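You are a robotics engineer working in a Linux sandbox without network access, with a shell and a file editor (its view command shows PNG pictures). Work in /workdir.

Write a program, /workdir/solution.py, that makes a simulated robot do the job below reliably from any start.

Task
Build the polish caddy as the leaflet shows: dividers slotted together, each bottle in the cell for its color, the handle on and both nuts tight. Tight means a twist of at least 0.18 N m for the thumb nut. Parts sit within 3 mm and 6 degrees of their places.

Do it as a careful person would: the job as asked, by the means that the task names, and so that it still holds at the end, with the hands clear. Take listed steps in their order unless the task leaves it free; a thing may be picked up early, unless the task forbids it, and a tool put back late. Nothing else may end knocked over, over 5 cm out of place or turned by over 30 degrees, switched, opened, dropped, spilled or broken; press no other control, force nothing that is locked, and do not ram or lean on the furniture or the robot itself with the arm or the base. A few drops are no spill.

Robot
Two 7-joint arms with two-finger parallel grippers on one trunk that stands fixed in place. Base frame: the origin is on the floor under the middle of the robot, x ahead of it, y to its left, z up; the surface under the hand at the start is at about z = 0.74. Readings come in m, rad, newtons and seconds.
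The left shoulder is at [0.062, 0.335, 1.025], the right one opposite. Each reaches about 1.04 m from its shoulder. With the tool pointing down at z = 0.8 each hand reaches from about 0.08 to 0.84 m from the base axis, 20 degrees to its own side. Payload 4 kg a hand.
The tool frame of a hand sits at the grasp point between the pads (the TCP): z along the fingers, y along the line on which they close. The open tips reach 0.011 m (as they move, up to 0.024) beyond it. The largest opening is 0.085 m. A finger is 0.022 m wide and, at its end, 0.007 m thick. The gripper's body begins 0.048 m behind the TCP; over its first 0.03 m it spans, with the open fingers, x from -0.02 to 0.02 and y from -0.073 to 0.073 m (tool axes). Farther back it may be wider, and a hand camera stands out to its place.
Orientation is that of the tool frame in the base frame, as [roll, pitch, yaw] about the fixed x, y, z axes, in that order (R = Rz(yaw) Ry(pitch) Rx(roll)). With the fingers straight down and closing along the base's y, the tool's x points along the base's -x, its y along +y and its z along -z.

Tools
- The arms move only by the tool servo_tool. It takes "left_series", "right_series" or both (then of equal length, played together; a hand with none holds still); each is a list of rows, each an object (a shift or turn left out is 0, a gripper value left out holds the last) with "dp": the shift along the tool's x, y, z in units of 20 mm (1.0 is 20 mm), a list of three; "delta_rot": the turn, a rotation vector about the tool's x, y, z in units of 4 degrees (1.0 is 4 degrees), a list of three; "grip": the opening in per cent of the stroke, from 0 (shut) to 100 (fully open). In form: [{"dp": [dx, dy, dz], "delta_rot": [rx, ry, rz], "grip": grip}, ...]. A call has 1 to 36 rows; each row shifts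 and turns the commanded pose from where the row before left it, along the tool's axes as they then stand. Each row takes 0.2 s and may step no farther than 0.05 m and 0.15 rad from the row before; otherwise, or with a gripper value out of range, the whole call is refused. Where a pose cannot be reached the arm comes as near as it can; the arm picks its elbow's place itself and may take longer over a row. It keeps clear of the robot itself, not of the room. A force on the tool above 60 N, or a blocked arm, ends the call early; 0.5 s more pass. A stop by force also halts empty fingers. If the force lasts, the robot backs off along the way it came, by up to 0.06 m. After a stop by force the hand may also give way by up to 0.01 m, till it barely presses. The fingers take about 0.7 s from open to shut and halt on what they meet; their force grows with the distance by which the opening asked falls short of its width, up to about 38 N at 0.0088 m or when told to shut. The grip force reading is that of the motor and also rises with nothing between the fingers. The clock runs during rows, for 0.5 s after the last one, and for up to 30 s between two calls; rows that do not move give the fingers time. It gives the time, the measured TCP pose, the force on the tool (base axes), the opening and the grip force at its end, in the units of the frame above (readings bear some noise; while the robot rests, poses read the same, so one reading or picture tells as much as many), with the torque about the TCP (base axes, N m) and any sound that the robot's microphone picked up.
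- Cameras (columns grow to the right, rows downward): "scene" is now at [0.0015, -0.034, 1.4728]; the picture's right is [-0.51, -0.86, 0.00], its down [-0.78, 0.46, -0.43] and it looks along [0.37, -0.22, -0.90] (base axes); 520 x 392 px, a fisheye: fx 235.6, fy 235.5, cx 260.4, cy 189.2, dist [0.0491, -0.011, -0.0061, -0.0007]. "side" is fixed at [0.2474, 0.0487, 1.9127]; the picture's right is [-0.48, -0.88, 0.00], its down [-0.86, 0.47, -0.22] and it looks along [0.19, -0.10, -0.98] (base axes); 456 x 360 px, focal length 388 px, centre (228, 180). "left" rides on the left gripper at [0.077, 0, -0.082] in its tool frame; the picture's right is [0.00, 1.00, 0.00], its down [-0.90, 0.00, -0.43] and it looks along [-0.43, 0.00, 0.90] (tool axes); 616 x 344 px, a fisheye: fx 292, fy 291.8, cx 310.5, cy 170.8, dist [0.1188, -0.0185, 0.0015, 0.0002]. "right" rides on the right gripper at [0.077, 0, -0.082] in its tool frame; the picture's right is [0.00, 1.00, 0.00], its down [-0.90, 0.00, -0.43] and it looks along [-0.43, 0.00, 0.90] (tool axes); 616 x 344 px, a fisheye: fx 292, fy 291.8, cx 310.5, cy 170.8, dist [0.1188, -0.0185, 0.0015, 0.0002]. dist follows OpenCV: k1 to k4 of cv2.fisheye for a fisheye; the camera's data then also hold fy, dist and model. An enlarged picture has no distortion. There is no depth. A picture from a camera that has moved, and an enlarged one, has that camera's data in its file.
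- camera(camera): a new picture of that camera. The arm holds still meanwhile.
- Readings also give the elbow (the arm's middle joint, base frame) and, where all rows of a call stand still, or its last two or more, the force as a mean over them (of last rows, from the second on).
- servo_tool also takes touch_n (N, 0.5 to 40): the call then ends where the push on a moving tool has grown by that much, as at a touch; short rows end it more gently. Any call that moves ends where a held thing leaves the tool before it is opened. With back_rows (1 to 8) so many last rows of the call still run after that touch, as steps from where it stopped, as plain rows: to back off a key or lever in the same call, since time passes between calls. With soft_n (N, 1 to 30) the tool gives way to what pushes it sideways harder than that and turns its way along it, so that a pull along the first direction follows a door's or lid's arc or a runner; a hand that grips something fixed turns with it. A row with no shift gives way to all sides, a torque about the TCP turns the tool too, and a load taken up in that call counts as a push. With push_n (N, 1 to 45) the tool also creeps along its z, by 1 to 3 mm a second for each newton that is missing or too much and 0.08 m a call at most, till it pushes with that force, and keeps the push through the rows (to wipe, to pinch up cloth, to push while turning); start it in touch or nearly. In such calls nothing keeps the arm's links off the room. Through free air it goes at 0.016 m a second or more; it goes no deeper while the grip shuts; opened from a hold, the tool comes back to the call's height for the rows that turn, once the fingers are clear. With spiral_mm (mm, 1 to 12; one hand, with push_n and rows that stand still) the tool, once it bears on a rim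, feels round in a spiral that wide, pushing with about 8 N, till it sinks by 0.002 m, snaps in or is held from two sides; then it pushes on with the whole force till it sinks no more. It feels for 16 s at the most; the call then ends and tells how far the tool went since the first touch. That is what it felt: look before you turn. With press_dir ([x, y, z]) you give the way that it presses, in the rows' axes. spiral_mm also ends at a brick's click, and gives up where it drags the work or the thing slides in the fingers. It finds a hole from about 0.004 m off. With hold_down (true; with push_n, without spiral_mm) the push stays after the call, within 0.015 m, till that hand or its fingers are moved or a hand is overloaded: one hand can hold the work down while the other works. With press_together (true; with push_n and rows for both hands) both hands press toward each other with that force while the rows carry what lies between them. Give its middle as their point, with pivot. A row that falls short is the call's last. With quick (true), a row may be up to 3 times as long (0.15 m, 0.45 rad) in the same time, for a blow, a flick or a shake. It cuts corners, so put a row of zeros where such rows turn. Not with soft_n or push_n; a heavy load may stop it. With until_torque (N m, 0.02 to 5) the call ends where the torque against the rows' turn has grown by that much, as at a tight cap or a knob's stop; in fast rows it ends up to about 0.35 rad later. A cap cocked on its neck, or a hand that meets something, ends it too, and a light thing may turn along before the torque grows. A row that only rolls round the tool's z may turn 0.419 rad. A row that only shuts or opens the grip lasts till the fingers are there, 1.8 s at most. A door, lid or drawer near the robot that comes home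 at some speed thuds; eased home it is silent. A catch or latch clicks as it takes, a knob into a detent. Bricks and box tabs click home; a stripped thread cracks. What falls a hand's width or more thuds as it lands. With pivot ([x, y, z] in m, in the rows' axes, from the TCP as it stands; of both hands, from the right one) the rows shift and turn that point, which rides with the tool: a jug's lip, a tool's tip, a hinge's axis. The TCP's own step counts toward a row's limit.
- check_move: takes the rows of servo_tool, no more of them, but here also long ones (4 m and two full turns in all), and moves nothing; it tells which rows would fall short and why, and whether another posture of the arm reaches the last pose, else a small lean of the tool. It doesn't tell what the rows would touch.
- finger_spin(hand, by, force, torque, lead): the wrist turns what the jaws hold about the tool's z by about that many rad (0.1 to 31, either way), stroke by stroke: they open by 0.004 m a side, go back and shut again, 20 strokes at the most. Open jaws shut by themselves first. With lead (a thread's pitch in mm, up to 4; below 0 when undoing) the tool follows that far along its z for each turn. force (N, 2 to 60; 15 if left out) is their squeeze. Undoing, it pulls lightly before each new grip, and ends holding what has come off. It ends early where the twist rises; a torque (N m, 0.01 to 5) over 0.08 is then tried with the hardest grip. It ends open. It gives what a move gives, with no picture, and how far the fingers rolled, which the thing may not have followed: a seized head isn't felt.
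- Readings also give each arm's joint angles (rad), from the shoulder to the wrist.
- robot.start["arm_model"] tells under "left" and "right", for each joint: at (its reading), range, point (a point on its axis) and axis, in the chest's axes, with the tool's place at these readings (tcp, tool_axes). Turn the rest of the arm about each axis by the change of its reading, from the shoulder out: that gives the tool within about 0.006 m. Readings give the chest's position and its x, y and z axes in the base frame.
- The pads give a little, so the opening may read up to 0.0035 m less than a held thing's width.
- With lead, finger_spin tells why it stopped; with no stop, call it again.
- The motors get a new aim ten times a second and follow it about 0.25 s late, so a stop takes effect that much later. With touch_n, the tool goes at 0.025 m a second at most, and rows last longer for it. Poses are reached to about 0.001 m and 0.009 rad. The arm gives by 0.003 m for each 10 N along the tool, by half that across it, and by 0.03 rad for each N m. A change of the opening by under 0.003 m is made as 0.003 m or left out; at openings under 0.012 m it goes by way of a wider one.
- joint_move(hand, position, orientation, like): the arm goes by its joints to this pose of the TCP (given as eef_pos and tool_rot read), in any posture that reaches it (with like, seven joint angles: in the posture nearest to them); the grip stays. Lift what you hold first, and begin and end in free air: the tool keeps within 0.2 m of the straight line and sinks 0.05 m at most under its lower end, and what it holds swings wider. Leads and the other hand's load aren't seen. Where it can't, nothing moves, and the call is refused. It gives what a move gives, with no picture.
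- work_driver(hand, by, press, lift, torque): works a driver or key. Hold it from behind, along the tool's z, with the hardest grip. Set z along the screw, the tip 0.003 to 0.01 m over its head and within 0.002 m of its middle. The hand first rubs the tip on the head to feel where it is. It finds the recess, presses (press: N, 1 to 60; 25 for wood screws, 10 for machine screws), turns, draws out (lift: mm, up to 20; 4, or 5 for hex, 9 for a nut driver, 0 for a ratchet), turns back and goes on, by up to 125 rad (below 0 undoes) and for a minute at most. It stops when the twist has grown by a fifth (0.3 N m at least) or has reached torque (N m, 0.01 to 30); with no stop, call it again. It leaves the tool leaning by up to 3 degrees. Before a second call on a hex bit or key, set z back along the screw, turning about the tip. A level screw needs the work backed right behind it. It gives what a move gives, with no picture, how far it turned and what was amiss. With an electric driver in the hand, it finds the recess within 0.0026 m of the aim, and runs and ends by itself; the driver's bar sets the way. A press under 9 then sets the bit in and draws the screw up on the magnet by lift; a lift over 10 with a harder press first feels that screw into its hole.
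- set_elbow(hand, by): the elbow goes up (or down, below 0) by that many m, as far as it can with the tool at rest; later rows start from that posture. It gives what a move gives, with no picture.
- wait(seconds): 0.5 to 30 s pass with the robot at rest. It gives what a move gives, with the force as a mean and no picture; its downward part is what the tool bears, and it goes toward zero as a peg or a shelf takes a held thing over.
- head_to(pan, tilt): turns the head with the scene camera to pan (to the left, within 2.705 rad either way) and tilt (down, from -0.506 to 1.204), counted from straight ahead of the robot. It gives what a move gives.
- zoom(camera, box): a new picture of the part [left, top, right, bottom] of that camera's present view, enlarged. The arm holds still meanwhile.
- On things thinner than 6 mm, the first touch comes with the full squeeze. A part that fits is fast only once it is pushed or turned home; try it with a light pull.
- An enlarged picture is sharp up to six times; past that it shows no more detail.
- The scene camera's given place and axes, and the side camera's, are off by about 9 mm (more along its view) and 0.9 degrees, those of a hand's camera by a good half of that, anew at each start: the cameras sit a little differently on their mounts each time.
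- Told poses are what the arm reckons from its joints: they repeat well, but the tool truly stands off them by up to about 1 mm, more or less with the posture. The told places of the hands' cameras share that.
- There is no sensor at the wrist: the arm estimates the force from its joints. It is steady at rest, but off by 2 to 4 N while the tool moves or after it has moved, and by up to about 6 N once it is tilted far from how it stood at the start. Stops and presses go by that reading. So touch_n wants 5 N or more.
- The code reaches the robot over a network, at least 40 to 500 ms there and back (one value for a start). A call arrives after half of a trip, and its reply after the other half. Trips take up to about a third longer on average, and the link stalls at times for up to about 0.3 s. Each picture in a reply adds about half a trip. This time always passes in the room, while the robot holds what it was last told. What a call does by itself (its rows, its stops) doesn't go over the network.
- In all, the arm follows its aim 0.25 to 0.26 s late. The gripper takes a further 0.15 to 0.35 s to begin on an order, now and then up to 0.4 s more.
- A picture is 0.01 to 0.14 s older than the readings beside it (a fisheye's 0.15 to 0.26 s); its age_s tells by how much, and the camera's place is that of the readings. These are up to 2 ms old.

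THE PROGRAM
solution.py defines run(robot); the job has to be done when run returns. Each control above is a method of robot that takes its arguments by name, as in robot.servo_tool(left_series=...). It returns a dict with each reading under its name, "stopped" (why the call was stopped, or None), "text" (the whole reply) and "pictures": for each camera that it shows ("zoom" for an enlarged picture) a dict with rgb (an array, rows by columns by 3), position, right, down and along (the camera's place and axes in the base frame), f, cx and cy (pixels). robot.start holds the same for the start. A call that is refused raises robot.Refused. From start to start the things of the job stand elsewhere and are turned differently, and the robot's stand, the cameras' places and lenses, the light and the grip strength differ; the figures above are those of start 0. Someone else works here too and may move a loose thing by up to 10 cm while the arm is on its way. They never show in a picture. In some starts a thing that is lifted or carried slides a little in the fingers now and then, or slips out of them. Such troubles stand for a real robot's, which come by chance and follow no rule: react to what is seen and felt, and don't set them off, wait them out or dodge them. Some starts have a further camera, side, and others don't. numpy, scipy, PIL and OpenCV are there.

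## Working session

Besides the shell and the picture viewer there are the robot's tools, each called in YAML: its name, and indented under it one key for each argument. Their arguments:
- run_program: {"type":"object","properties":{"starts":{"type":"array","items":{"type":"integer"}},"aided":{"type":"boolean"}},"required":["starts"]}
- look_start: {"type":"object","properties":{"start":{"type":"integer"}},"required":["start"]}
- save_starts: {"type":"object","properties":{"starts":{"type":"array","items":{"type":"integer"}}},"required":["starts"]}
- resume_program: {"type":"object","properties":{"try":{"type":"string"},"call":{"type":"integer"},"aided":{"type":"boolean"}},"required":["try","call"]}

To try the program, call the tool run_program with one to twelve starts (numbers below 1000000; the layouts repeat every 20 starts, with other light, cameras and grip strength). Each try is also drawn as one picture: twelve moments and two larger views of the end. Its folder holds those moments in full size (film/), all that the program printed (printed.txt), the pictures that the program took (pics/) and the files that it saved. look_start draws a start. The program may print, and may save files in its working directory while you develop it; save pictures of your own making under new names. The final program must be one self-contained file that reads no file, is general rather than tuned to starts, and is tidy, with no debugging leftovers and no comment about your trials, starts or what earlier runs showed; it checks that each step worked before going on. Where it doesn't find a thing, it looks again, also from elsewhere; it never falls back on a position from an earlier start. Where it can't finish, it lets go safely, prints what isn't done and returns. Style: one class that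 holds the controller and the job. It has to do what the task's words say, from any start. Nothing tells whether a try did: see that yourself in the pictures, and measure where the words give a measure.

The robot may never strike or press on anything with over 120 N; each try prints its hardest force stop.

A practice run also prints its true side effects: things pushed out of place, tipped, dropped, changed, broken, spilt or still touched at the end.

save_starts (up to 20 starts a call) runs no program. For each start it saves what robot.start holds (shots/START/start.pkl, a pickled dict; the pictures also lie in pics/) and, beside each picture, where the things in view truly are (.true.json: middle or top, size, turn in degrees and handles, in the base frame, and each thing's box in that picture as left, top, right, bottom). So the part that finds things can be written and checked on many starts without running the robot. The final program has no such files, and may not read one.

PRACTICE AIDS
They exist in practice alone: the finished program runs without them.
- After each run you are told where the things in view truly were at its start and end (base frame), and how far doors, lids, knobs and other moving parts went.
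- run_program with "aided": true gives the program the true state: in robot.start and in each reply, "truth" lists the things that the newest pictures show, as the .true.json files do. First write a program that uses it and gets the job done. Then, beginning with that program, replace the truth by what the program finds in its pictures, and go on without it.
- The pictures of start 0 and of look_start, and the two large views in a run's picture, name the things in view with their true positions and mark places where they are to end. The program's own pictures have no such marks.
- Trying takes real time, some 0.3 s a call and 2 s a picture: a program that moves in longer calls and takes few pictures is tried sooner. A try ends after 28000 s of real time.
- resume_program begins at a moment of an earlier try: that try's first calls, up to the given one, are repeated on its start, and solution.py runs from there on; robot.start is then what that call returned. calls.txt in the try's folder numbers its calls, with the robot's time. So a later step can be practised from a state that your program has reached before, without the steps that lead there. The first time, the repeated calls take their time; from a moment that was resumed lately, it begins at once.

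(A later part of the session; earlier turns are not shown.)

```bash
cd /workdir && cat src/a_head.py src/b_parts.py src/c_move.py
```

```text
"""Builds the polish caddy: dividers, bottles by colour, handle, two thumb nuts.

Every part is known as a few convex pieces. A part is located by fitting the outline of these
pieces to enlarged pictures; a held part is fitted together with the base that takes it, and the
hand is corrected until the two line up. Lengths are in metres, poses are 4 x 4 matrices.
"""
from copy import copy
from functools import lru_cache, partial
from itertools import product, takewhile
from types import SimpleNamespace as Record

import cv2
import numpy as np
from scipy.ndimage import gaussian_filter1d
from scipy.optimize import linear_sum_assignment
from scipy.spatial import ConvexHull
from scipy.spatial.transform import Rotation

MM, DEG = 1e-3, np.pi / 180
HANDS = ("left", "right")
TABLE = 0.74
UPPER_ARM, FOREARM, WRIST, STROKE = 0.4208, 0.3144, 0.3095, 0.085
TINT = np.float32([[1, -0.5, 0.08], [0, 1, 0.08], [-1, -0.5, 0.08]])
COLOURS = {  # as they look on a table of 140 grey
    "table": (140, 140, 140), "marble": (190, 190, 195), "paper": (195, 195, 195), "robot": (30, 30, 30),
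    "walnut": (100, 66, 50), "groove": (30, 22, 18), "wood": (162, 141, 106), "brass": (125, 90, 26),
    "pink": (181, 118, 153), "purple": (74, 35, 116), "blue": (35, 62, 151), "white": (197, 196, 203),
    "black": (19, 18, 18), "red": (137, 30, 31), "orange": (178, 97, 45), "yellow": (193, 174, 67),
    "green": (52, 128, 59), "teal": (38, 135, 141)}
MAP_X, MAP_Y = np.arange(0, 1.2, MM), np.arange(-1, 0.9, MM)
CELL = 4 * MM
GRID_X, GRID_Y = np.arange(0.14, 0.98, CELL), np.arange(-0.85, 0.7, CELL)
THREAD = 1 * MM  # per turn
TIGHT = 0.2  # N m
AIMS = ((0, 0), (-1, 0), (1, 0), (-0.4, 0.7), (-0.4, -0.7), (-2, 0), (2, 0))  # of one try after another, in clearances
SNUG = 8 * MM  # how much wider than a part the fingers open where there is little room
MEETING = (0.45, 0, TABLE + 0.29)  # where one hand passes a part to the other
MARGINS = (1, 3, 5, 8, 12)  # mm of room round the hand
BACK_ROW = ("pink", "purple", "blue", "white", "black")  # from the left, as seen from the base's FRONT print
FRONT_ROW = ("red", "orange", "yellow", "green", "teal")


def pose(position=(0, 0, 0), turn=(0, 0, 0)):
    """A pose from a position and a rotation vector or matrix."""
    matrix = np.eye(4)
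    matrix[:3, :3] = turn if np.ndim(turn) == 2 else Rotation.from_rotvec(turn).as_matrix()
    matrix[:3, 3] = position
    return matrix


def place(frame, points):
    return np.asarray(points, float) @ frame[:3, :3].T + frame[:3, 3]


def between(first, second):
    """Shift and rotation vector that lead from one pose to another, in the first one's axes."""
    step = np.linalg.inv(first) @ second
    return np.r_[step[:3, 3], Rotation.from_matrix(step[:3, :3]).as_rotvec()]


def wrap(angle, period=2 * np.pi):
    return (angle + period / 2) % period - period / 2


def bearing(vector):
    return np.arctan2(vector[1], vector[0])


def piece(stuff, points):
    """A convex piece of one material."""
    points = np.asarray(points, float)
    planes = np.unique(np.round(ConvexHull(points).equations, 6), axis=0)
    return Record(stuff=stuff, points=points, planes=planes)


def block(stuff, xs, ys, zs, bevel=0.0):
    """A box with bevelled edges, from its ranges in mm."""
    ends = np.sort([xs, ys, zs], axis=1)
    inset = [bevel * (1 - np.eye(3)[k]) for k in range(3 if bevel else 1)]
    corners = [ends[[0, 1, 2], side] + (1 - 2 * np.array(side)) * cut
               for side in np.ndindex(2, 2, 2) for cut in inset]
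    return piece(stuff, np.array(corners) * MM)


def lathe(stuff, profile, start=(0, 0, 0), axis=(0, 0, 1), sides=28):
    """A turned piece, from (radius, distance along the axis) pairs in mm."""
    axis = np.array(axis) / np.linalg.norm(axis)
    across = np.linalg.svd(axis[None])[2][1:]
    angles = np.arange(sides) * 2 * np.pi / sides
    ring = np.c_[np.cos(angles), np.sin(angles)] @ across
    return piece(stuff, np.vstack([start + radius * ring + along * axis for radius, along in profile]) * MM)


def rod(stuff, radius, start, end, sides=16):
    axis = np.subtract(end, start)
    return lathe(stuff, [(radius, 0), (radius, np.linalg.norm(axis))], start, axis, sides)


def stance(position, heading, lean=(0, 0, 0)):
    """A tool pose: fingers down and the camera side at a heading, then leaned by a rotation vector."""
    return pose(position, (Rotation.from_rotvec(lean) * Rotation.from_euler("xz", (np.pi, heading))).as_matrix())


def attitude(tool):
    """Heading and lean of a tool pose."""
    axis = np.array([tool[1, 2], -tool[0, 2], 0])
    lean = axis / max(np.linalg.norm(axis), 1e-9) * np.arctan2(np.linalg.norm(axis), -tool[2, 2])
    return bearing(Rotation.from_rotvec(-lean).apply(tool[:3, 0])), lean


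def camera_pose(picture):
    axes = np.column_stack([picture[key] for key in ("right", "down", "along")])
    return pose(picture["position"], Rotation.from_matrix(axes).as_matrix())


def relief(things, xs, ys):
    """The height of the things' tops above the table, over a grid."""
    heights = np.zeros((len(xs), len(ys)), np.float32)
    for thing in things:
        for part in thing.pieces:
            points, (a, b, c, d) = place(thing.pose, part.points), (part.planes @ np.linalg.inv(thing.pose)).T
            i, j = (slice(*np.searchsorted(line, (ends.min(), ends.max()))) for line, ends in zip((xs, ys), points.T))
            c = np.where(np.abs(c) < 1e-9, 1e-9, c)
            cut = -(a * xs[i, None, None] + b * ys[j, None] + d) / c
            top, bottom = np.where(c > 0, cut, np.inf).min(2), np.where(c > 0, -np.inf, cut).max(2)
            heights[i, j] = np.maximum(heights[i, j], np.where(top > bottom, top - TABLE, 0))
    return heights


def widen(image, cells):
    return cv2.dilate(image, cv2.getStructuringElement(cv2.MORPH_ELLIPSE, (2 * cells + 1,) * 2))


def moved(pieces, frame):
    return [Record(stuff=part.stuff, points=place(frame, part.points), planes=part.planes @ np.linalg.inv(frame))
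            for part in pieces]


def play(shift, turn):
    """How far a pose may be off along (mm) and about (degrees) its own axes."""
    return np.r_[np.broadcast_to(shift, 3) * MM, np.broadcast_to(turn, 3) * DEG]


def cloud(pieces, spacing):
    """Points on the surfaces of the pieces."""
    clouds = []
    for part in pieces:
        lines = [np.linspace(ends.min(), ends.max(), int(np.ptp(ends) / spacing) + 2) for ends in part.points.T]
        grid = np.stack(np.meshgrid(*lines), 3).reshape(-1, 3)
        depth = (grid @ part.planes[:, :3].T + part.planes[:, 3]).max(1)
        clouds.append(grid[(depth < 0.3 * MM) & (depth > -0.7 * spacing)])
    return np.vstack(clouds)


def samples(pieces, count, height=np.inf):
    """For each main material of the pieces, so many points on it, up to a height."""
    stuffs = sorted({part.stuff for part in pieces})
    clouds = {stuff: cloud([part for part in pieces if part.stuff == stuff], CELL) for stuff in stuffs}
    clouds = {stuff: points[points[:, 2] < height] for stuff, points in clouds.items()}
    return {stuff: np.random.default_rng(0).permutation(points)[:count] for stuff, points in clouds.items()
            if len(points) > 0.15 * sum(map(len, clouds.values()))}


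def skin(pieces, count):
    """Points spread evenly over the pieces, and the normals there."""
    hulls = [ConvexHull(part.points) for part in pieces]
    facets = np.vstack([hull.points[hull.simplices] for hull in hulls])
    areas = np.linalg.norm(np.cross(facets[:, 1] - facets[:, 0], facets[:, 2] - facets[:, 0]), axis=1)
    drawn = np.searchsorted(np.cumsum(areas), (np.arange(count) + 0.5) * areas.sum() / count)
    shares = np.random.default_rng(0).dirichlet((1, 1, 1), count)
    return np.einsum("nk,nkc->nc", shares, facets[drawn]), np.vstack([hull.equations for hull in hulls])[drawn, :3]


def lifted(frame, height):
    return pose((0, 0, height)) @ frame


def about(point, turn):
    """A turn about a point."""
    return pose(point, turn) @ pose(np.negative(point))


def spins(count, span=2 * np.pi, first=0.0):
    """Poses turned about z in even steps."""
    return [pose(turn=(0, 0, first + span * k / count)) for k in range(count)]


def climb(score, frame, size):
    """Slides and turns a pose on the table while its score rises."""
    best = score(frame)
    for step in np.repeat([16 * MM, 8 * MM, 4 * MM], 6):
        for x, y, turn in np.vstack([np.eye(3), -np.eye(3)]) * (step, step, step / max(size, 0.1)):
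            trial = pose(frame[:3, 3] + (x, y, 0), pose(turn=(0, 0, turn))[:3, :3] @ frame[:3, :3])
            if (value := score(trial)) > best:
                best, frame = value, trial
    return frame


def corners(pieces):
    points = np.vstack([part.points for part in pieces])
    return points[ConvexHull(points).vertices]


def flat(frame, height=TABLE):
    """This pose, set level at a height."""
    return pose((*frame[:2, 3], height), (0, 0, bearing(frame[:3, 0])))


def bedded(frame, hull):
    """This pose, laid on the table with one of its axes upright if it is nearly so, or if it dips into the table."""
    up = frame[:3, np.abs(frame[2, :3]).argmax()]
    turn, gap = np.cross(up * np.sign(up[2]), (0, 0, 1)), place(frame, hull)[:, 2].min() - TABLE
    if gap > -3 * MM and (gap > 3 * MM or np.linalg.norm(turn) > np.sin(8 * DEG)):
        return frame
    frame = about(place(frame, hull.mean(0)), turn / np.sinc(np.arccos(min(abs(up[2]), 1)) / np.pi)) @ frame
    return lifted(frame, TABLE - place(frame, hull)[:, 2].min())


def base_pieces():
    """Marble plate with its walnut frame and two studs; x runs along it, the front is at -y."""
    pieces = [block("marble", (-168, 168), (-47.5, 47.5), (0, 14), 0.5)]
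    for side in (-1, 1):
        pieces.append(block("walnut", (-107.5, 107.5), (43.5 * side, 47.5 * side), (14, 38), 0.4))
        pieces.append(block("walnut", (103.5 * side, 107.5 * side), (-43.5, 43.5), (14, 38), 0.4))
        for ends in ((-103.5, -62), (-58, -22), (-18, 18), (22, 58), (62, 103.5)):
            pieces.append(block("walnut", ends, (38.7 * side, 43.5 * side), (14, 38), 0.4))
        for ends in ((-38.5, -2), (2, 38.5)):
            pieces.append(block("walnut", (98.6 * side, 103.5 * side), ends, (14, 38), 0.4))
        pieces += [block("groove", (x - 2, x + 2), (43.3 * side, 43.5 * side), (14, 37)) for x in (-60, -20, 20, 60)]
        pieces.append(block("groove", (103.3 * side, 103.5 * side), (-2, 2), (14, 37)))
        pieces.append(lathe("brass", [(2.9, 14), (2.9, 30), (1.9, 31)], (150 * side, 0, 0)))
    return pieces


def leaflet_pieces():
    """A sheet that leans back toward +y."""
    corners = [(x, y + back, z) for x in (-210, 210) for y, z in ((0, 2), (151, 264)) for back in (0, 2)]
    return [piece("paper", np.array(corners) * MM)]


def rack_pieces():
    rails = [block("wood", (-105, 105), (row + 2 * side, row + 8 * side), (8, 20), 0.4)
             for row in (-50, 0, 50) for side in (-1, 1)]
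    return [block("wood", (-110, 110), (-70, 70), (0, 8), 0.4)] + rails


def strip_pieces():
    pegs = [rod("wood", 3, (x, 0, 8), (x, 0, 20)) for x in (-150, 150)]
    return [block("wood", (-170, 170), (-25, 25), (0, 8), 0.4)] + pegs


def long_divider_pieces():
    pieces = [block("wood", (-103, 103), (-1.5, 1.5), (0, 19))]
    for left, right in ((-103, -62), (-58, -22), (-18, 18), (22, 58), (62, 103)):
        corners = [(left, 19), (right, 19), (left, 35.5), (right, 35.5),
                   (left + 1.8 * (left > -100), 38), (right - 1.8 * (right < 100), 38)]
        pieces.append(piece("wood", [np.array([x, y, z]) * MM for x, z in corners for y in (-1.5, 1.5)]))
    return pieces


def short_divider_pieces():
    legs = [block("wood", (2 * side, 43 * side), (-1.5, 1.5), (0, 19)) for side in (-1, 1)]
    return legs + [block("wood", (-43, 43), (-1.5, 1.5), (19, 38))]


def bottle_pieces(colour):
    return [lathe(colour, [(13.5, 0), (15.8, 1.2), (16.5, 3.5), (16.5, 34), (14.5, 38), (8.6, 42)]),
            lathe("brass", [(8.6, 42), (8.6, 47)]), lathe(colour, [(8.6, 47), (8, 76), (7, 77)])]


def handle_pieces():
    pieces = [lathe("walnut", [(7, -50), (8.9, -48), (8.9, 48), (7, 50)], (0, 0, 125), (1, 0, 0))]
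    bend = [(96 + 20 * np.cos(a), 105 + 20 * np.sin(a)) for a in np.linspace(0, np.pi / 2, 4)]
    line = np.array([(x, 0, z) for x, z in [(116, 4)] + bend + [(50, 125)]])
    for side in (-1, 1):
        pieces.append(block("brass", (110.3 * side, 163.5 * side), (-10.9, 10.9), (0, 4), 0.3))
        pieces += [rod("brass", 2.8, a * (side, 1, 1), b * (side, 1, 1)) for a, b in zip(line, line[1:])]
    return pieces


def nut_pieces():
    return [lathe("brass", [(7.8, 0), (7.8, 5)]), lathe("brass", [(12.3, 5), (13.3, 6), (13.3, 15), (12.3, 16)])]


@lru_cache(maxsize=200)
def gripper_pieces(width):
    """The hand in its tool frame, at this opening."""
    gap = width / 2 / MM
    tip = np.sqrt(57 ** 2 - (gap - 5.5) ** 2) - 32.5
    pieces = [block("robot", (-20, 20), (-73, 73), (-90, -48)), block("robot", (-36, 36), (-38, 38), (-140, -80)),
              block("robot", (-58, 97), (-17, 17), (-124, -85)), block("robot", (-46, 46), (-46, 46), (-300, -140))]
    finger = ((11.5, 7.5, (tip - 6, tip)), (11.5, 14, (tip - 38, tip - 6)), (20, 38, (-48, tip - 36)))
    return pieces + [block("robot", (-half, half), (gap * side, (gap + thick) * side), span)
                     for side in (-1, 1) for half, thick, span in finger]


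@lru_cache(maxsize=None)
def hand_cloud(width):
    return np.vstack([cloud([part], max(3 * MM, np.ptp(part.points, axis=0).max() / 18))
                      for part in gripper_pieces(width)])


def grasp(width, point, pad, pitch=0, roll=0):
    """A hold on a part where it is this wide: the pads, this far past the TCP, meet a point of it (mm, degrees)."""
    lean = pose(turn=(roll * DEG, 0, 0)) @ pose(turn=(0, pitch * DEG, 0))
    return Record(width=width * MM, pose=stance(np.multiply(point, MM), 0) @ lean @ pose((0, 0, -pad * MM)))


def divider_grasps(half, seats):
    """By the faces, from above at these places or else from any side; and by the edges, for one that lies flat."""
    tops = [grasp(3, (x, 0, 29), 14, pitch) for x in seats for pitch in range(-40, 41, 10)]
    sides = [(pitch, np.sign(np.round((-np.sin(pitch * DEG), np.cos(pitch * DEG)), 3)))
             for pitch in np.arange(-180, 180, 22.5)]
    faces = [grasp(3, ((half - inset) * x, 0, 19 + 10 * z), 14, pitch) for pitch, (x, z) in sides for inset in (10, 45)]
    edges = [grasp(38, (x, 0, 19), pad, pitch, roll) for pad, pitch in ((14, 0), (14, -25), (14, 25), (20.6, 0))
             for roll in (-90, 90) for x in np.linspace(12 - half, half - 12, 7)]
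    return dict(grasps=tops, spares=faces + edges)


def make_thing(name, pieces, postures=(), on=None, offset=None, **more):
    """Something that stands on the table in one of these postures, or sits on another thing, at an offset."""
    return Record(name=name, pieces=pieces, postures=postures, on=on, offset=offset, pose=None, former=None, **more)


def make_parts(rack, strip):
    """The parts in the leaflet's order.

    goal: the part's pose on the base. depth: how far it slides in. landing: how far above it comes to rest.
    grasps: the ways to hold it for that. spares: other ways, for when it has fallen. stops: how it can be put down.
    slack: how much wider the fingers come for it. give: how far it may shift and turn in them.
    clearance: how closely it has to be lined up.
    """
    def part(name, kind, pieces, goal, turn=0.0, landing=0.0, sweep=(pose(),), stops=(), **more):
        return make_thing(name, pieces, kind=kind, goal=pose(np.multiply(goal, MM), (0, 0, turn)), landing=landing,
                          sweep=sweep, stops=stops, threaded=False, done=False, **more)

    def lying(middle, radius):
        return [turn @ pose((-middle, 0, radius), (0, 90 * DEG, 0)) for turn in spins(8)]

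    divider = dict(on=rack, symmetries=spins(2), depth=24 * MM, slack=21 * MM, give=play((5, 0.7, 3), (1, 8, 0.5)),
                   clearance=0.5 * MM)
    bottle = dict(postures=[pose()], stops=[pose()] + lying(35 * MM, 16.5 * MM), symmetries=spins(24), depth=38 * MM,
                  slack=33 * MM, give=play((5, 0.7, 5), (3, 5, 0.5)), clearance=2 * MM,
                  grasps=[grasp(16.6, (0, 0, 64), 13, pitch) for pitch in (-45, -30, -15, 0, 10, 20, 30, 40, 50)],
                  spares=[grasp(width, (0, 0, z), 14, side * pitch) for side in (-1, 1) for width, z, pitch in
                          ((16.6, 64, 68), (16.6, 64, 90), (16.6, 64, 112), (33, 20, 45), (33, 20, 90), (33, 14, 135))])
    handle = dict(on=strip, offset=pose((0, 0, 0.008)), symmetries=spins(2), depth=17 * MM, slack=32 * MM,
                  give=play((5, 0.7, 5), (3, 3, 0.5)), clearance=0.8 * MM,
                  grasps=[grasp(17.6, (0, 0, 125), 3, pitch, roll) for pitch in (-20, 0, 20) for roll in (-20, 0, 20)],
                  spares=[grasp(17.6, (x, 0, 125), 18, 0, roll) for x in (-42, 42) for roll in (-90, -60, 60, 90)])
    nut = dict(postures=[pose()], stops=[pose(), pose((0, 0, 16 * MM), (0, np.pi, 0))] + lying(10 * MM, 13.3 * MM),
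               symmetries=spins(36), sweep=spins(3, 75 * DEG, -25 * DEG), depth=13 * MM, landing=6.5 * MM,
               slack=29 * MM, give=play((4, 0.7, 0.5), 0.5), clearance=1.2 * MM,
               grasps=[grasp(26.2, (0, 0, 11.5), 18, -15)],
               spares=[grasp(26.2, (side * x, 0, z), pad, side * pitch) for side in (-1, 1) for x, z, pad, pitch in
                       ((-4.5, 17.5, 12, 45), (0, 10.5, 15, 90), (-4.5, -1.5, 12, 135), (0, 9, 18, 180))]
               + [grasp(16, (0, 0, 8), 17, 0, 90)])
    return [
        part("long divider", "divider", long_divider_pieces(), (0, 0, 14), offset=pose((0, 0.05, 0.008)),
             **divider, **divider_grasps(103, [40])),
        *(part(f"short divider {k + 1}", "divider", short_divider_pieces(), (40 * k - 60, 0, 14), np.pi / 2,
               offset=pose((0.058 * (-1) ** k, -0.05 * (k // 2), 0.008)), **divider, **divider_grasps(43, [-19, 19]))
          for k in range(4)),
        *(part(f"{colour} bottle", "bottle", bottle_pieces(colour), (40 * k - 80, y, 14), **bottle)
          for row, y in ((BACK_ROW, 20), (FRONT_ROW, -20)) for k, colour in enumerate(row)),
        part("handle", "handle", handle_pieces(), (0, 0, 14), **handle),
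        *(part(f"nut {k + 1}", "nut", nut_pieces(), (x, 0, 18), **nut) for k, x in enumerate((150, -150)))]


class CaddyBuilder:
    def __init__(self, robot):
        self.robot, self.state = robot, robot.start
        self.base = make_thing("base", base_pieces(), spins(30, np.pi))
        self.rack = make_thing("rack", rack_pieces(), spins(30, np.pi, -np.pi))
        self.strip = make_thing("handle's stand", strip_pieces(), spins(45, np.pi))
        self.leaflet = make_thing("leaflet", leaflet_pieces(), spins(24, 120 * DEG, -150 * DEG))
        self.parts = make_parts(self.rack, self.strip)
        self.things, self.held, self.before, self.balked, self.bounds, self.settled = {}, {}, [], [], None, True
        self.lenses = dict(robot.start["pictures"])
        self.mounts = {hand: np.linalg.inv(self.tool(hand)) @ camera_pose(self.lenses[hand]) for hand in HANDS}
        self.mounts["scene"] = pose()
        self.shoulders, self.senses = {}, {}
        for hand in HANDS:
            arm = robot.start["arm_model"][hand]
            self.shoulders[hand] = np.add(arm["point"][1], robot.start["chest position"])
            self.senses[hand] = -np.sign(np.dot(arm["axis"][6], arm["tool_axes"][2]))

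    # ---- Moving the arms ----

    def call(self, control, **arguments):
        reply = getattr(self.robot, control)(**arguments)
        self.settled = control in ("wait", "zoom", "camera")
        if "left_eef_pos" in reply:
            self.state = reply
            for hand, grip in list(self.held.items()):
                grip.part.pose = self.tool(hand) @ grip.hold
                if reply[hand + "_width"] < grip.grasp.width / 2:
                    self.forget(self.held.pop(hand).part)
        return reply

    def tool(self, hand):
        turn = Rotation.from_euler("xyz", self.state[hand + "_tool_rot"])
        return pose(self.state[hand + "_eef_pos"], turn.as_matrix())

    def outward(self, hand, tool):
        """From the shoulder to the wrist."""
        return place(tool, (0, 0, -WRIST)) - self.shoulders[hand]

    def twist(self, hand, tool):
        """Roughly the angle of the last joint at this pose."""
        return wrap(attitude(tool)[0] - bearing(self.outward(hand, tool)))

    def reaches(self, hand, tool):
        """Tells whether the arm gets to a pose with its elbow up and its wrist not bent too far."""
        span = self.outward(hand, tool)
        length = np.linalg.norm(span)
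        if not 0.26 < length < UPPER_ARM + FOREARM - 0.018:
            return False
        dip = np.arccos((length ** 2 + FOREARM ** 2 - UPPER_ARM ** 2) / (2 * length * FOREARM))
        slope = np.arcsin(span[2] / length) - dip
        forearm = np.r_[np.cos(slope) * span[:2] / np.hypot(*span[:2]), np.sin(slope)]
        return forearm @ tool[:3, 2] > np.cos(108 * DEG)

    def within_reach(self, hand, tool):
        """This pose, drawn toward the shoulder as far as needed."""
        for _ in range(50):
            if self.reaches(hand, tool):
                break
            span = self.outward(hand, tool) * (1, 1, 0)
            tool = pose(span * (-0.01 if np.linalg.norm(span) > 0.3 else 0.01) / np.linalg.norm(span)) @ tool
        return tool

    def follow(self, hand, poses, stride=0.045, origin=None, **options):
        """Leads the tool straight from pose to pose; tells whether nothing stopped it.

        The way counts from where the tool is, or from the pose last asked of it: then a tool that
        is held fast builds up no strain.
        """
        marks = [self.tool(hand) if origin is None else origin]
        for goal in poses:
            start, step = marks[-1], between(marks[-1], goal)
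            count = int(max(np.linalg.norm(step[:3]) / stride, np.linalg.norm(step[3:]) / 0.145)) + 1
            marks += [start @ pose(*np.split(step * k / count, 2)) for k in range(1, count + 1)]
        steps = [between(a, b) for a, b in zip(marks, marks[1:])]
        rows = [{"dp": (step[:3] / 0.02).tolist(), "delta_rot": (step[3:] / (4 * DEG)).tolist()} for step in steps]
        for first in range(0, len(rows), 36):
            if self.call("servo_tool", **{hand + "_series": rows[first:first + 36]}, **options)["stopped"]:
                return False
        return True

    def move(self, hand, goal, stride=0.03, **options):
        return self.follow(hand, [goal], stride, **options)

    def swing(self, hand, goal):
        """Poses from here to the goal: the wrist goes round the shoulder, and the last joint stays in its range."""
        def polar(tool):
            span = self.outward(hand, tool)
            return np.r_[np.hypot(*span[:2]), bearing(span), span[2], self.twist(hand, tool), attitude(tool)[1]]

        start, end = polar(self.tool(hand)), polar(goal)
        joint = self.senses[hand] * self.state[hand + "_joint angles"][6]
        start[3] = joint + wrap(start[3] - joint)
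        change = end - start
        way = np.linalg.norm(change[:3] * (1, max(start[0], end[0]), 1))
        count = int(max(way / 0.04, (abs(change[1] + change[3]) + np.linalg.norm(change[4:])) / 0.135)) + 2
        return [stance(self.shoulders[hand] + (radius * np.cos(side), radius * np.sin(side), z), side + twist, lean)
                @ pose((0, 0, WRIST)) for radius, side, z, twist, *lean in np.linspace(start, end, count)]

    def grip(self, hand, width):
        """Drives the fingers to an opening and gives the one that they reach."""
        rows = [{"grip": float(np.clip(width / STROKE * 100, 0, 100))}]
        return self.call("servo_tool", **{hand + "_series": rows})[hand + "_width"]

    def vantage(self, hand, point, side, tilt, distance):
        """The tool pose in which the hand's camera looks at a point from a bearing, tilted off the vertical."""
        toward = np.array([np.cos(side) * np.sin(tilt), np.sin(side) * np.sin(tilt), np.cos(tilt)])
        squint = np.arccos(self.mounts[hand][2, 2])
        tool = stance((0, 0, 0), side, (tilt - squint) * np.array([-np.sin(side), np.cos(side), 0]))
        return self.within_reach(hand, pose(point + distance * toward - place(tool, self.mounts[hand][:3, 3])) @ tool)

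    def rest_pose(self, hand):
        """Beside the work, with the camera on the middle of the table."""
        middle = np.array([0.5, -0.05, TABLE])
        away = np.array([0.38, 0.6 if hand == "left" else -0.62, 1.15]) - middle
        distance = np.linalg.norm(away)
        return self.vantage(hand, middle, bearing(away), np.arccos(away[2] / distance), distance)

    def terrain(self, without, margins):
        """Height maps in mm of everything but one thing, grown by each of these margins."""
        heights = relief([thing for thing in self.things.values() if thing is not without], MAP_X, MAP_Y) / MM
        return [widen(np.uint8(np.minimum(heights + (heights > 0) * margin / 2, 255)), margin) for margin in margins]

    @staticmethod
    def headroom(heights, points):
        """How far the lowest of these points stays above a height map."""
        cells = np.clip((points[:, :2] - (MAP_X[0], MAP_Y[0])) / MM, 0, np.subtract(heights.shape, 1)).astype(int)
        return (points[:, 2] - TABLE - heights[cells[:, 0], cells[:, 1]] * MM).min()

    def skyline(self, without=None):
        """A height map to stay above under way: over any bottle, and over the handle while its place is unknown."""
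        return np.maximum(self.terrain(without, [25])[0], 80 if "handle" in self.things else 150)

    def travel(self, hand, goal):
        """Straight up, over everything in the way and straight down to the goal; tells whether the hand got there."""
        grip = self.held.get(hand)
        points = hand_cloud(round(self.state[hand + "_width"], 3))
        if grip:
            points = np.vstack([points, place(grip.hold, cloud(grip.part.pieces, 4 * MM))])
        heights, path = self.skyline(grip and grip.part), self.swing(hand, goal)
        level = max(tool[2, 3] - self.headroom(heights, place(tool, points)) for tool in path) + 8 * MM
        path = [self.within_reach(hand, lifted(tool, max(level - tool[2, 3], 0))) for tool in path]
        there = ((level < self.tool(hand)[2, 3] or self.move(hand, path[0])) and self.follow(hand, path[1:])
                 and (level < goal[2, 3] or self.move(hand, goal)) and self.is_at(hand, goal))
        if not there and grip is self.held.get(hand):
            self.balked.append(goal)
        return there

    def is_at(self, hand, goal):
        return (np.abs(between(self.tool(hand), goal)) < play(12, 4)).all()

    def rest(self, hand):
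        """Takes a hand out of the way, with its elbow up and, if empty, its fingers out of its camera's sight."""
        goal = self.rest_pose(hand)
        for _ in range(2):
            if not self.is_at(hand, goal):
                self.travel(hand, goal)
        if abs(self.state[hand + "_joint angles"][2]) > 40 * DEG and self.tool(hand)[2, 3] > goal[2, 3] - 0.05:
            side = bearing(self.outward(hand, goal)) * (1 if hand == "right" else -1)
            self.call("joint_move", hand=hand, position=goal[:3, 3].tolist(),
                      orientation=Rotation.from_matrix(goal[:3, :3]).as_euler("xyz").tolist(),
                      like=[side, 0.4, 0, 1.3, 0, 1.3, self.senses[hand] * self.twist(hand, goal)])
        if hand not in self.held and self.state[hand + "_width"] < STROKE - 5 * MM:
            self.grip(hand, STROKE)

    # ---- Taking pictures ----

    def camera(self, name):
        return (camera_pose(self.lenses[name]) if name == "scene" else self.tool(name)) @ self.mounts[name]

    def look(self, name, points, margin):
        """An enlarged picture of these points and of this much around them."""
        if not self.settled:
            self.call("wait", seconds=0.5)
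        lens = self.lenses[name]
        local = place(np.linalg.inv(self.camera(name)), np.reshape(points, (-1, 3)))
        aside = np.maximum(np.linalg.norm(local[:, :2], axis=1, keepdims=True), 1e-9)
        angle = np.minimum(np.arctan2(aside, local[:, 2:]), 1.3)
        angle *= 1 + (lens.get("dist", 0) * angle ** np.array([2, 4, 6, 8])).sum(1, keepdims=True)
        uv = (lens["cx"], lens["cy"]) + lens["f"] * angle * local[:, :2] / aside
        border = lens["f"] * margin / np.linalg.norm(local, axis=1, keepdims=True)
        size = np.array(lens["rgb"].shape[1::-1])
        low, high = np.clip([(uv - border).min(0), (uv + border).max(0)], 0, size)
        span = int(np.clip((high - low).max(), size[0] / 7, size[1]))
        corner = np.clip(np.round((low + high - span) / 2), 0, size - span).astype(int)
        picture = self.call("zoom", camera=name, box=[*corner.tolist(), *(corner + span).tolist()])["pictures"]["zoom"]
        arms = [Record(pose=self.tool(hand), pieces=gripper_pieces(self.state[hand + "_width"])) for hand in HANDS]
        return Record(name=name, rgb=picture["rgb"], f=picture["f"], centre=np.array([picture["cx"], picture["cy"]]),
                      blur=max(1.0, picture["f"] / lens["f"] / 6), pose=self.camera(name), play=play((3, 3, 7), 0.3),
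                      arms=arms, weight=1, mount=None, tints=None)
```

```bash
cd /workdir && cat src/d_fit.py src/e_find.py
```

```text
    # ---- Fitting models to pictures ----

    @staticmethod
    def pixels(view, points):
        """Picture positions and depths of base-frame points."""
        local = (np.asarray(points) - view.pose[:3, 3]) @ view.pose[:3, :3]
        return view.centre + view.f * local[..., :2] / np.maximum(local[..., 2:], 1e-3), local[..., 2]

    @staticmethod
    def sample(image, uv):
        uv = np.asarray(uv, np.float32)
        return cv2.remap(image, uv[..., 0], uv[..., 1], cv2.INTER_LINEAR, borderMode=cv2.BORDER_REPLICATE)

    @staticmethod
    def tint(rgb):
        """Two hue measures and a damped brightness; their steps depend little on light and shadow."""
        return np.log(np.float32(rgb) + 12) @ TINT

    def solids(self, view, things):
        """The pieces of these things that reach into the picture."""
        found, size = [], view.rgb.shape[1::-1]
        for thing in things:
            for part in thing.pieces:
                uv, depth = self.pixels(view, place(thing.pose, part.points))
                low, high = uv.min(0), uv.max(0)
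                if depth.max() > 0.01 and (high > 0).all() and (low < size).all():
                    found.append(Record(thing=thing, part=part, uv=uv, depth=depth, low=low, high=high))
        return found

    @staticmethod
    def nearest(view, uv, solids):
        """For each picture point the index of the solid seen there (-1 for the table) and its depth."""
        rays = np.float32(np.c_[(uv - view.centre) / view.f, np.ones(len(uv))])
        depth = (TABLE - 2 * MM - view.pose[2, 3]) / np.minimum(rays @ view.pose[2, :3], -1e-3)
        index = np.full(len(uv), -1)
        for k, solid in enumerate(solids):
            close = np.flatnonzero(((uv >= solid.low) & (uv <= solid.high)).all(1))
            if len(close):
                planes = np.float32(solid.part.planes @ np.linalg.inv(solid.thing.pose) @ view.pose)
                slope = rays[close] @ planes[:, :3].T
                cut = -planes[:, 3] / np.where(np.abs(slope) < 1e-9, 1e-9, slope)
                enter = np.where(slope < 0, cut, 0).max(1)
                hit = (enter > 0.01) & (enter < np.minimum(np.where(slope < 0, np.inf, cut).min(1), depth[close]))
                depth[close[hit]], index[close[hit]] = enter[hit], k
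        return index, depth

    def outline(self, view, things, scenery, keen):
        """Visible points on the outlines of the things, with normals and the step in tint to expect."""
        solids = self.solids(view, things + scenery + view.arms)
        size, rows = np.array(view.rgb.shape[1::-1]), []
        for k, solid in enumerate(solids):
            owner = [i for i, thing in enumerate(things) if thing is solid.thing]
            if not owner or solid.depth.min() < 0.01:
                continue
            ring = cv2.convexHull(solid.uv.astype(np.float32), returnPoints=False)[:, 0]
            a, b = ring, np.roll(ring, -1)
            sides = solid.uv[b] - solid.uv[a]
            lengths = np.linalg.norm(sides, axis=1) + 1e-9
            marks = np.r_[0, np.cumsum(lengths)]
            at = np.arange(1, marks[-1], min(4.0, marks[-1] / 24))
            side = np.searchsorted(marks, at, "right") - 1
            share = ((at - marks[side]) / lengths[side])[:, None]
            uv = solid.uv[a[side]] + share * sides[side]
            near, far = (1 - share) / solid.depth[a[side], None], share / solid.depth[b[side], None]
            points = (near * solid.part.points[a[side]] + far * solid.part.points[b[side]]) / (near + far)
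            normals = sides[side] @ [[0, -1], [1, 0]] / lengths[side, None]
            row = np.c_[points, uv, normals, np.tile([owner[0], k], (len(at), 1)), 1 / (near + far)]
            rows.append(row[((uv > 4) & (uv < size - 5)).all(1)])
        rows = np.vstack(rows + [np.zeros((0, 10))])
        uv, normals, own = rows[:, 3:5], rows[:, 5:7], rows[:, 8].astype(int)
        index, depth = self.nearest(view, np.vstack([uv + d * normals for d in (-1, 1.5, 4)]), solids)
        inner, outer, beyond = index.reshape(3, -1)
        trust = np.where(depth.reshape(3, -1)[1] - rows[:, 9] < 3 * MM, 0.2, 1.0)  # edges in contact lie in shadow
        stuffs = np.array([solid.part.stuff for solid in solids] + ["table"])
        tints = self.tint([COLOURS[stuff] for stuff in stuffs])
        step = tints[outer] - tints[own]
        faint = np.linalg.norm(step, axis=1) < 0.06  # like against like: just a step in shading, either way
        apart = np.array([all(solid.thing is not thing for thing in things) for solid in solids] + [True])[outer]
        step[faint] = (0, 0, 0.06)
        keep = (inner == own) & (stuffs[outer] == stuffs[beyond]) & (stuffs[outer] != "robot") & (~faint | apart & keen)
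        return Record(points=rows[keep, :3], uv=uv[keep], normals=normals[keep], step=step[keep], faint=faint[keep],
                      owner=rows[keep, 7].astype(int), trust=trust[keep], view=view)

    def profiles(self, edge, things, reach):
        """At each offset along the outline's normals, how well the picture shows the expected step, and how steeply."""
        view = edge.view
        depth = np.median(self.pixels(view, self.spots(edge, things))[1])
        stride = max(0.5, reach * view.f / depth / 20)
        count = int(max(reach * view.f / depth, 2.5) / stride)
        width = max(view.blur, 0.8 * stride) / stride
        margin = int(3 * width) + 1
        offsets = np.arange(-count - margin, count + margin + 1) * stride
        image = cv2.GaussianBlur(view.rgb.astype(np.float32), (0, 0), max(0.6, 0.5 * stride))
        colours = self.sample(image, edge.uv[:, None] + edge.normals[:, None] * offsets[:, None])
        wanted = edge.step / (edge.step ** 2).sum(1, keepdims=True)
        level = np.einsum("nsc,nc->ns", self.tint(colours), wanted)
        response = gaussian_filter1d(level, width, axis=1, order=1) * width * np.sqrt(2 * np.pi)
        response[edge.faint] = np.abs(response[edge.faint])
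        steepness = np.linalg.norm(gaussian_filter1d(colours, width, axis=1, order=1), axis=2)
        return offsets[margin:-margin], response[:, margin:-margin], steepness[:, margin:-margin]

    @staticmethod
    def spots(edge, things):
        poses = np.array([thing.pose for thing in things])[edge.owner]
        return np.einsum("nij,nj->ni", poses[:, :3, :3], edge.points) + poses[:, :3, 3]

    def slopes(self, edge, things):
        """Outline points in the base frame, their pixels, and how a shift moves those along the normals."""
        view, spots = edge.view, self.spots(edge, things)
        uv, depth = self.pixels(view, spots)
        lean = -(edge.normals * (uv - view.centre)).sum(1)
        return spots, uv, np.c_[edge.normals * view.f, lean] / depth[:, None] @ view.pose[:3, :3].T

    @staticmethod
    def leverage(frame, spots, slopes):
        """Pixel motion for each of the six small motions of a frame."""
        return np.hstack([slopes @ frame[:3, :3], np.cross(spots - frame[:3, 3], slopes) @ frame[:3, :3]])

    def match(self, edge, things, reach):
        """Sets, for each outline point, the picture edge that it belongs to and that edge's strength."""
        offsets, response, steepness = self.profiles(edge, things, reach)
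        peak = (response[:, 1:-1] >= response[:, :-2]) & (response[:, 1:-1] > response[:, 2:])
        merit = peak * np.minimum(response[:, 1:-1], 0.8) * (1 - 0.5 * (offsets[1:-1] / offsets[-1]) ** 2)
        # Tints draw an edge toward its dark side, so its exact place is taken from the plain colours.
        close = np.abs(offsets[1:-1] - offsets[merit.argmax(1) + 1, None]) <= 1.5 * edge.view.blur
        best, rows = (steepness[:, 1:-1] * close).argmax(1) + 1, np.arange(len(merit))
        before, top, after = (steepness[rows, best + k] for k in (-1, 0, 1))
        shift = np.clip(0.5 * (before - after) / np.minimum(before - 2 * top + after, -1e-9), -0.5, 0.5)
        edge.target = edge.uv + edge.normals * (offsets[best] + shift * (offsets[1] - offsets[0]))[:, None]
        edge.strength = np.clip(merit.max(1) / 0.3 - 0.3, 0, 1)

    def fit(self, views, things, scenery, reaches, mounts=(), keen=False):
        """Moves things and views (and camera mounts) within their play until the outlines lie on the pictures' edges.

        Leaves in each thing the number of its outline points in view and the share of them that are matched.
        """
        items = things + views + list(mounts)
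        starts = [item.pose.copy() for item in items]
        stiffness = np.concatenate([1 / np.maximum(item.play, 1e-7) ** 2 for item in items])
        own = np.zeros((len(items), 6))
        for reach in reaches:
            edges = [edge for edge in (self.outline(view, things, scenery, keen) for view in views) if len(edge.uv)]
            for edge in edges:
                self.match(edge, things, reach)
            for loosen in (1.0, 0.6, 0.35, 0.35):
                matrix, pull = np.diag(stiffness), -stiffness * own.ravel()
                for edge in edges:
                    spots, uv, slopes = self.slopes(edge, things)
                    scale = np.linalg.norm(slopes, axis=1)
                    edge.miss = ((edge.target - uv) * edge.normals).sum(1)
                    edge.noise = np.hypot(0.5 * edge.view.blur, 0.1 * MM * scale)
                    spread = np.hypot(edge.noise, 0.4 * loosen * reach * scale)
                    weight = edge.view.weight * edge.trust * edge.strength / (3 * spread) ** 2
                    weight /= (1 + (edge.miss / spread) ** 2) ** 2
                    jacobian = np.zeros((len(uv), len(items), 6))
                    for k, item in enumerate(items):
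                        if k < len(things):
                            jacobian[:, k] = self.leverage(item.pose, spots, slopes) * (edge.owner == k)[:, None]
                        elif item is edge.view or item is edge.view.mount:
                            jacobian[:, k] = -self.leverage(edge.view.pose, spots, slopes)
                    jacobian = jacobian.reshape(len(uv), -1)
                    matrix += jacobian.T @ (jacobian * weight[:, None])
                    pull += jacobian.T @ (edge.miss * weight)
                own += np.linalg.solve(matrix, pull).reshape(-1, 6)
                for item, start, motion in zip(items, starts, own):
                    shared = sum(own[k] for k, other in enumerate(items) if other is getattr(item, "mount", None))
                    item.pose = start @ pose(*np.split(motion + shared, 2))
        for k, thing in enumerate(things):
            trust = [edge.trust * (edge.owner == k) for edge in edges]
            good = [edge.strength * (np.abs(edge.miss) < 3 * edge.noise) for edge in edges]
            thing.seen = sum(t.sum() for t in trust)
            thing.match = sum(t @ g for t, g in zip(trust, good)) / max(thing.seen, 1)
        return edges

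    # ---- Finding things on the table ----

    @staticmethod
    def raster(view):
        """The column and row of each pixel."""
        return np.dstack(np.indices(view.rgb.shape[:2], np.int16)[::-1])

    def underlay(self, view):
        """For each pixel, the point of the table's plane that lies behind it."""
        rays = (self.raster(view) - view.centre) / view.f @ view.pose[:3, :2].T + view.pose[:3, 2]
        rays *= (TABLE - view.pose[2, 3]) / np.minimum(rays[..., 2:], -1e-3)
        return np.float32(rays + view.pose[:3, 3])

    def balance(self, view):
        """Notes where a picture could show the table, and its tints as under even, white light."""
        spots = self.underlay(view)[..., :2]
        view.ground = ((spots > (GRID_X[0] - 0.04, GRID_Y[0])) & (spots < (GRID_X[-1], GRID_Y[-1]))).all(2)
        middle = np.float32(np.clip((spots - (0.55, -0.1)) / (0.35, 0.65), -1, 1))
        uv = self.raster(view)[5::10, 5::10].reshape(-1, 2)
        bare = self.nearest(view, uv, self.solids(view, list(self.things.values()) + view.arms))[0] < 0
        bare &= (np.abs(middle[uv[:, 1], uv[:, 0]]) < 1).all(1)
        u, v = uv[bare if bare.sum() > 40 else slice(None)].T
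        rgb = np.float32(cv2.GaussianBlur(view.rgb, (0, 0), 0.8)) + 1
        rgb *= 140 / np.median(rgb[v, u], axis=0)
        terms = np.dstack([np.ones_like(rgb[..., 0]), middle, middle ** 2, middle.prod(2)])
        light, slope = np.log(rgb[v, u] / 140), np.zeros(6)
        for _ in range(6):
            weighted = terms[v, u].T / (1 + (((light.T - terms[v, u] @ slope) / 0.1) ** 2).mean(0)) ** 2
            slope = np.linalg.solve(weighted @ terms[v, u] + 3 * np.eye(6), weighted @ light.mean(1))
        view.tints = self.tint(rgb / np.exp(np.clip(terms @ np.float32(slope), -0.3, 0.3))[..., None])

    def likeness(self, view, stuff):
        """For each pixel, how much it looks like this material and unlike the table."""
        if view.tints is None:
            self.balance(view)
        rivals = ["table"] + ["walnut"] * (stuff in ("red", "orange", "brass"))
        own, *rivals = ((view.tints - self.tint(COLOURS[name])) ** 2 for name in [stuff] + rivals)
        nearer = np.min([(rival - own) @ np.float32([0.12, 0.08, 0.03]) ** -2 for rival in rivals], axis=0)
        alike = np.exp(-0.5 * own @ np.float32([0.35, 0.16, 0.16]) ** -2) * (0.5 + 0.5 * np.tanh(nearer / 4))
        return cv2.morphologyEx(alike, cv2.MORPH_CLOSE, np.ones((31, 31))) if stuff == "paper" else alike

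    def evidence(self, view, stuff, others):
        """The likeness to a material where the table could be seen in the picture, and a mask of those pixels."""
        covered = np.zeros(view.rgb.shape[:2], np.uint8)
        for solid in self.solids(view, others + view.arms):
            if solid.depth.min() > 0.01:
                cv2.fillConvexPoly(covered, cv2.convexHull(np.int32(solid.uv)), 1)
        likeness = self.likeness(view, stuff)
        clear = np.float32(np.pad((view.ground * (1 - widen(covered, 1)))[1:-1, 1:-1], 1))
        return np.dstack([likeness * clear, clear])

    def peaks(self, views, evidence, clouds, hull, postures, free):
        """Poses on the table at which the points of each material meet its colour in the pictures."""
        pad, layers, found = 64, {}, []

        def layer(stuff, level):
            """The mean likeness in all views over the grid at one height."""
            if (stuff, level) not in layers:
                grid = np.stack(np.broadcast_arrays(GRID_X[:, None], GRID_Y, TABLE + level * CELL), 2)
                total = sum(self.sample(image, self.pixels(view, grid)[0])
                            for view, image in zip(views, evidence[stuff]))
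                layers[stuff, level] = np.pad(total[..., 0] / np.maximum(total[..., 1], 1), pad, "edge")
            return layers[stuff, level]

        def agreement(stuff, marks):
            marks = marks[::len(marks) // 64 + 1] + (pad, pad, 0)
            return sum(layer(stuff, level)[i:i + len(GRID_X), j:j + len(GRID_Y)] for i, j, level in marks) / len(marks)

        for posture in postures:
            marks = {stuff: np.round(place(posture, points) / CELL).astype(int) for stuff, points in clouds.items()}
            hidden = np.zeros((2 * pad, 2 * pad), np.uint8)  # the table under and behind the thing
            shadow = place(posture, hull) @ [[0, 1], [1, 0], [0, 0.7]]
            cv2.fillConvexPoly(hidden, cv2.convexHull(np.int32(shadow / CELL + pad)), 1)
            around = np.pad(np.argwhere(widen(hidden, 5) > widen(hidden, 2)) - pad, ((0, 0), (0, 1)))
            scores = [agreement(stuff, points) - 1.5 * agreement(stuff, around) for stuff, points in marks.items()]
            score = free * np.maximum(scores, 0).prod(0) ** (1 / len(scores))
            tops = np.argwhere((score >= cv2.dilate(score, np.ones((7, 7)))) & (score > 0.06))
            found += [(score[i, j], pose((GRID_X[i], GRID_Y[j], TABLE)) @ posture) for i, j in tops]
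        return [frame for _, frame in sorted(found, key=lambda entry: -entry[0])[:80]]

    def contrast(self, views, evidence, clouds, hull, frame):
        """How much more the pictures show the thing's colours inside its outline than round it."""
        inside, outside = np.zeros((2, 2, len(clouds)))
        star = np.array([(np.cos(angle), np.sin(angle)) for angle in np.arange(8) * np.pi / 4])
        for k, view in enumerate(views):
            uv, depth = self.pixels(view, place(frame, hull))
            if depth.min() > 0.03:
                grown = uv[:, None] + star * 7 * MM * view.f / depth.mean()
                ring = cv2.convexHull(np.float32(grown).reshape(-1, 2))[:, 0]
                marks = np.cumsum(np.linalg.norm(ring - np.roll(ring, 1, 0), axis=1))
                ring = np.dstack([np.interp(np.linspace(0, marks[-1], 64), marks, u, period=marks[-1]) for u in ring.T])
                for j, (stuff, points) in enumerate(clouds.items()):
                    within = self.pixels(view, place(frame, points[None]))[0]
                    inside[:, j] += self.sample(evidence[stuff][k], within).mean((0, 1))
                    outside[:, j] += self.sample(evidence[stuff][k], ring).mean((0, 1))
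        return np.mean(inside[0] / np.maximum(inside[1], 0.8) - 2 * outside[0] / np.maximum(outside[1], 0.1))

    def assembly(self, thing):
        """A thing as one body with the parts that sit on it."""
        riders = [moved(part.pieces, part.offset) for part in self.parts if part.on is thing]
        return Record(pieces=sum(riders, thing.pieces), pose=thing.pose, play=play((20, 20, 0), (0, 0, 8)))

    def others(self, *things):
        """All known things but these and the parts that sit on them."""
        return [other for other in self.things.values()
                if not any(other is thing or other.on is thing for thing in things)]

    def note(self, thing, frame):
        """Notes where a thing stands, and with it the parts that sit on it."""
        thing.pose, self.things[thing.name] = frame, thing
        for part in self.parts:
            if part.on is thing:
                self.note(part, frame @ part.offset)

    def attach(self, part, carrier, offset):
        part.on, part.offset = carrier, offset
        self.note(part, carrier.pose @ offset)

    def forget(self, part):
        """Notes that a part is not known to be where it was."""
        part.on = None
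        self.things.pop(part.name, None)

    def settle(self, views, thing, frame, reach):
        """The thing's assembly, fitted to the pictures from this pose on; it slides and turns on the table only."""
        level = flat(frame)
        trial = self.assembly(thing)
        trial.pieces, trial.pose = moved(trial.pieces, np.linalg.inv(level) @ frame), level
        self.fit([copy(view) for view in views], [trial], self.others(thing), np.geomspace(reach, 1.5 * MM, 5))
        trial.pose = trial.pose @ np.linalg.inv(level) @ frame
        return trial

    def locate(self, views, thing):
        """Searches for a thing, standing or fallen, whichever is likelier first; tells whether it is found."""
        ways = [self.scan] * bool(thing.postures) + [self.rummage] * (thing.former is not None)
        return any(way(views, thing) for way in (ways if thing.name in self.things else ways[::-1]))

    def scan(self, views, thing):
        """Notes a thing where it fits the pictures best, standing on the table; tells whether it does anywhere."""
        others, pieces = self.others(thing), self.assembly(thing).pieces
        clouds, hull = samples(pieces, 200, 0.08), corners(pieces)
        evidence = {stuff: [self.evidence(view, stuff, others) for view in views] for stuff in clouds}
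        contrast = partial(self.contrast, views, evidence, clouds, hull)
        frames = self.peaks(views, evidence, clouds, hull, thing.postures, relief(others, GRID_X, GRID_Y) < MM)
        tried, merit, best = [], 0.1, None
        for frame in sorted(frames, key=contrast, reverse=True)[:8]:
            frame = climb(contrast, frame, np.abs(hull).max())
            if merit < 0.3 and all(np.abs(place(frame - other, hull)).max() > 0.008 for other in tried):
                tried.append(frame)
                trial = self.settle(views, thing, frame, 14 * MM)
                colour = max(contrast(trial.pose), 0.2 * (trial.seen > 600))  # a long outline speaks for itself
                if (value := colour * trial.match * min(trial.seen / 40, 1)) > merit and trial.match > 0.45:
                    merit, best = value, trial
        if best:
            self.note(thing, best.pose)
        return best is not None

    def confirm(self, views, thing, reach, least):
        """Tells whether a thing still stands about where it was, and notes its place anew."""
        trial = self.settle(views, thing, thing.pose, reach)
        if there := trial.seen > 20 and trial.match > least:
            self.note(thing, trial.pose)
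        return there
```

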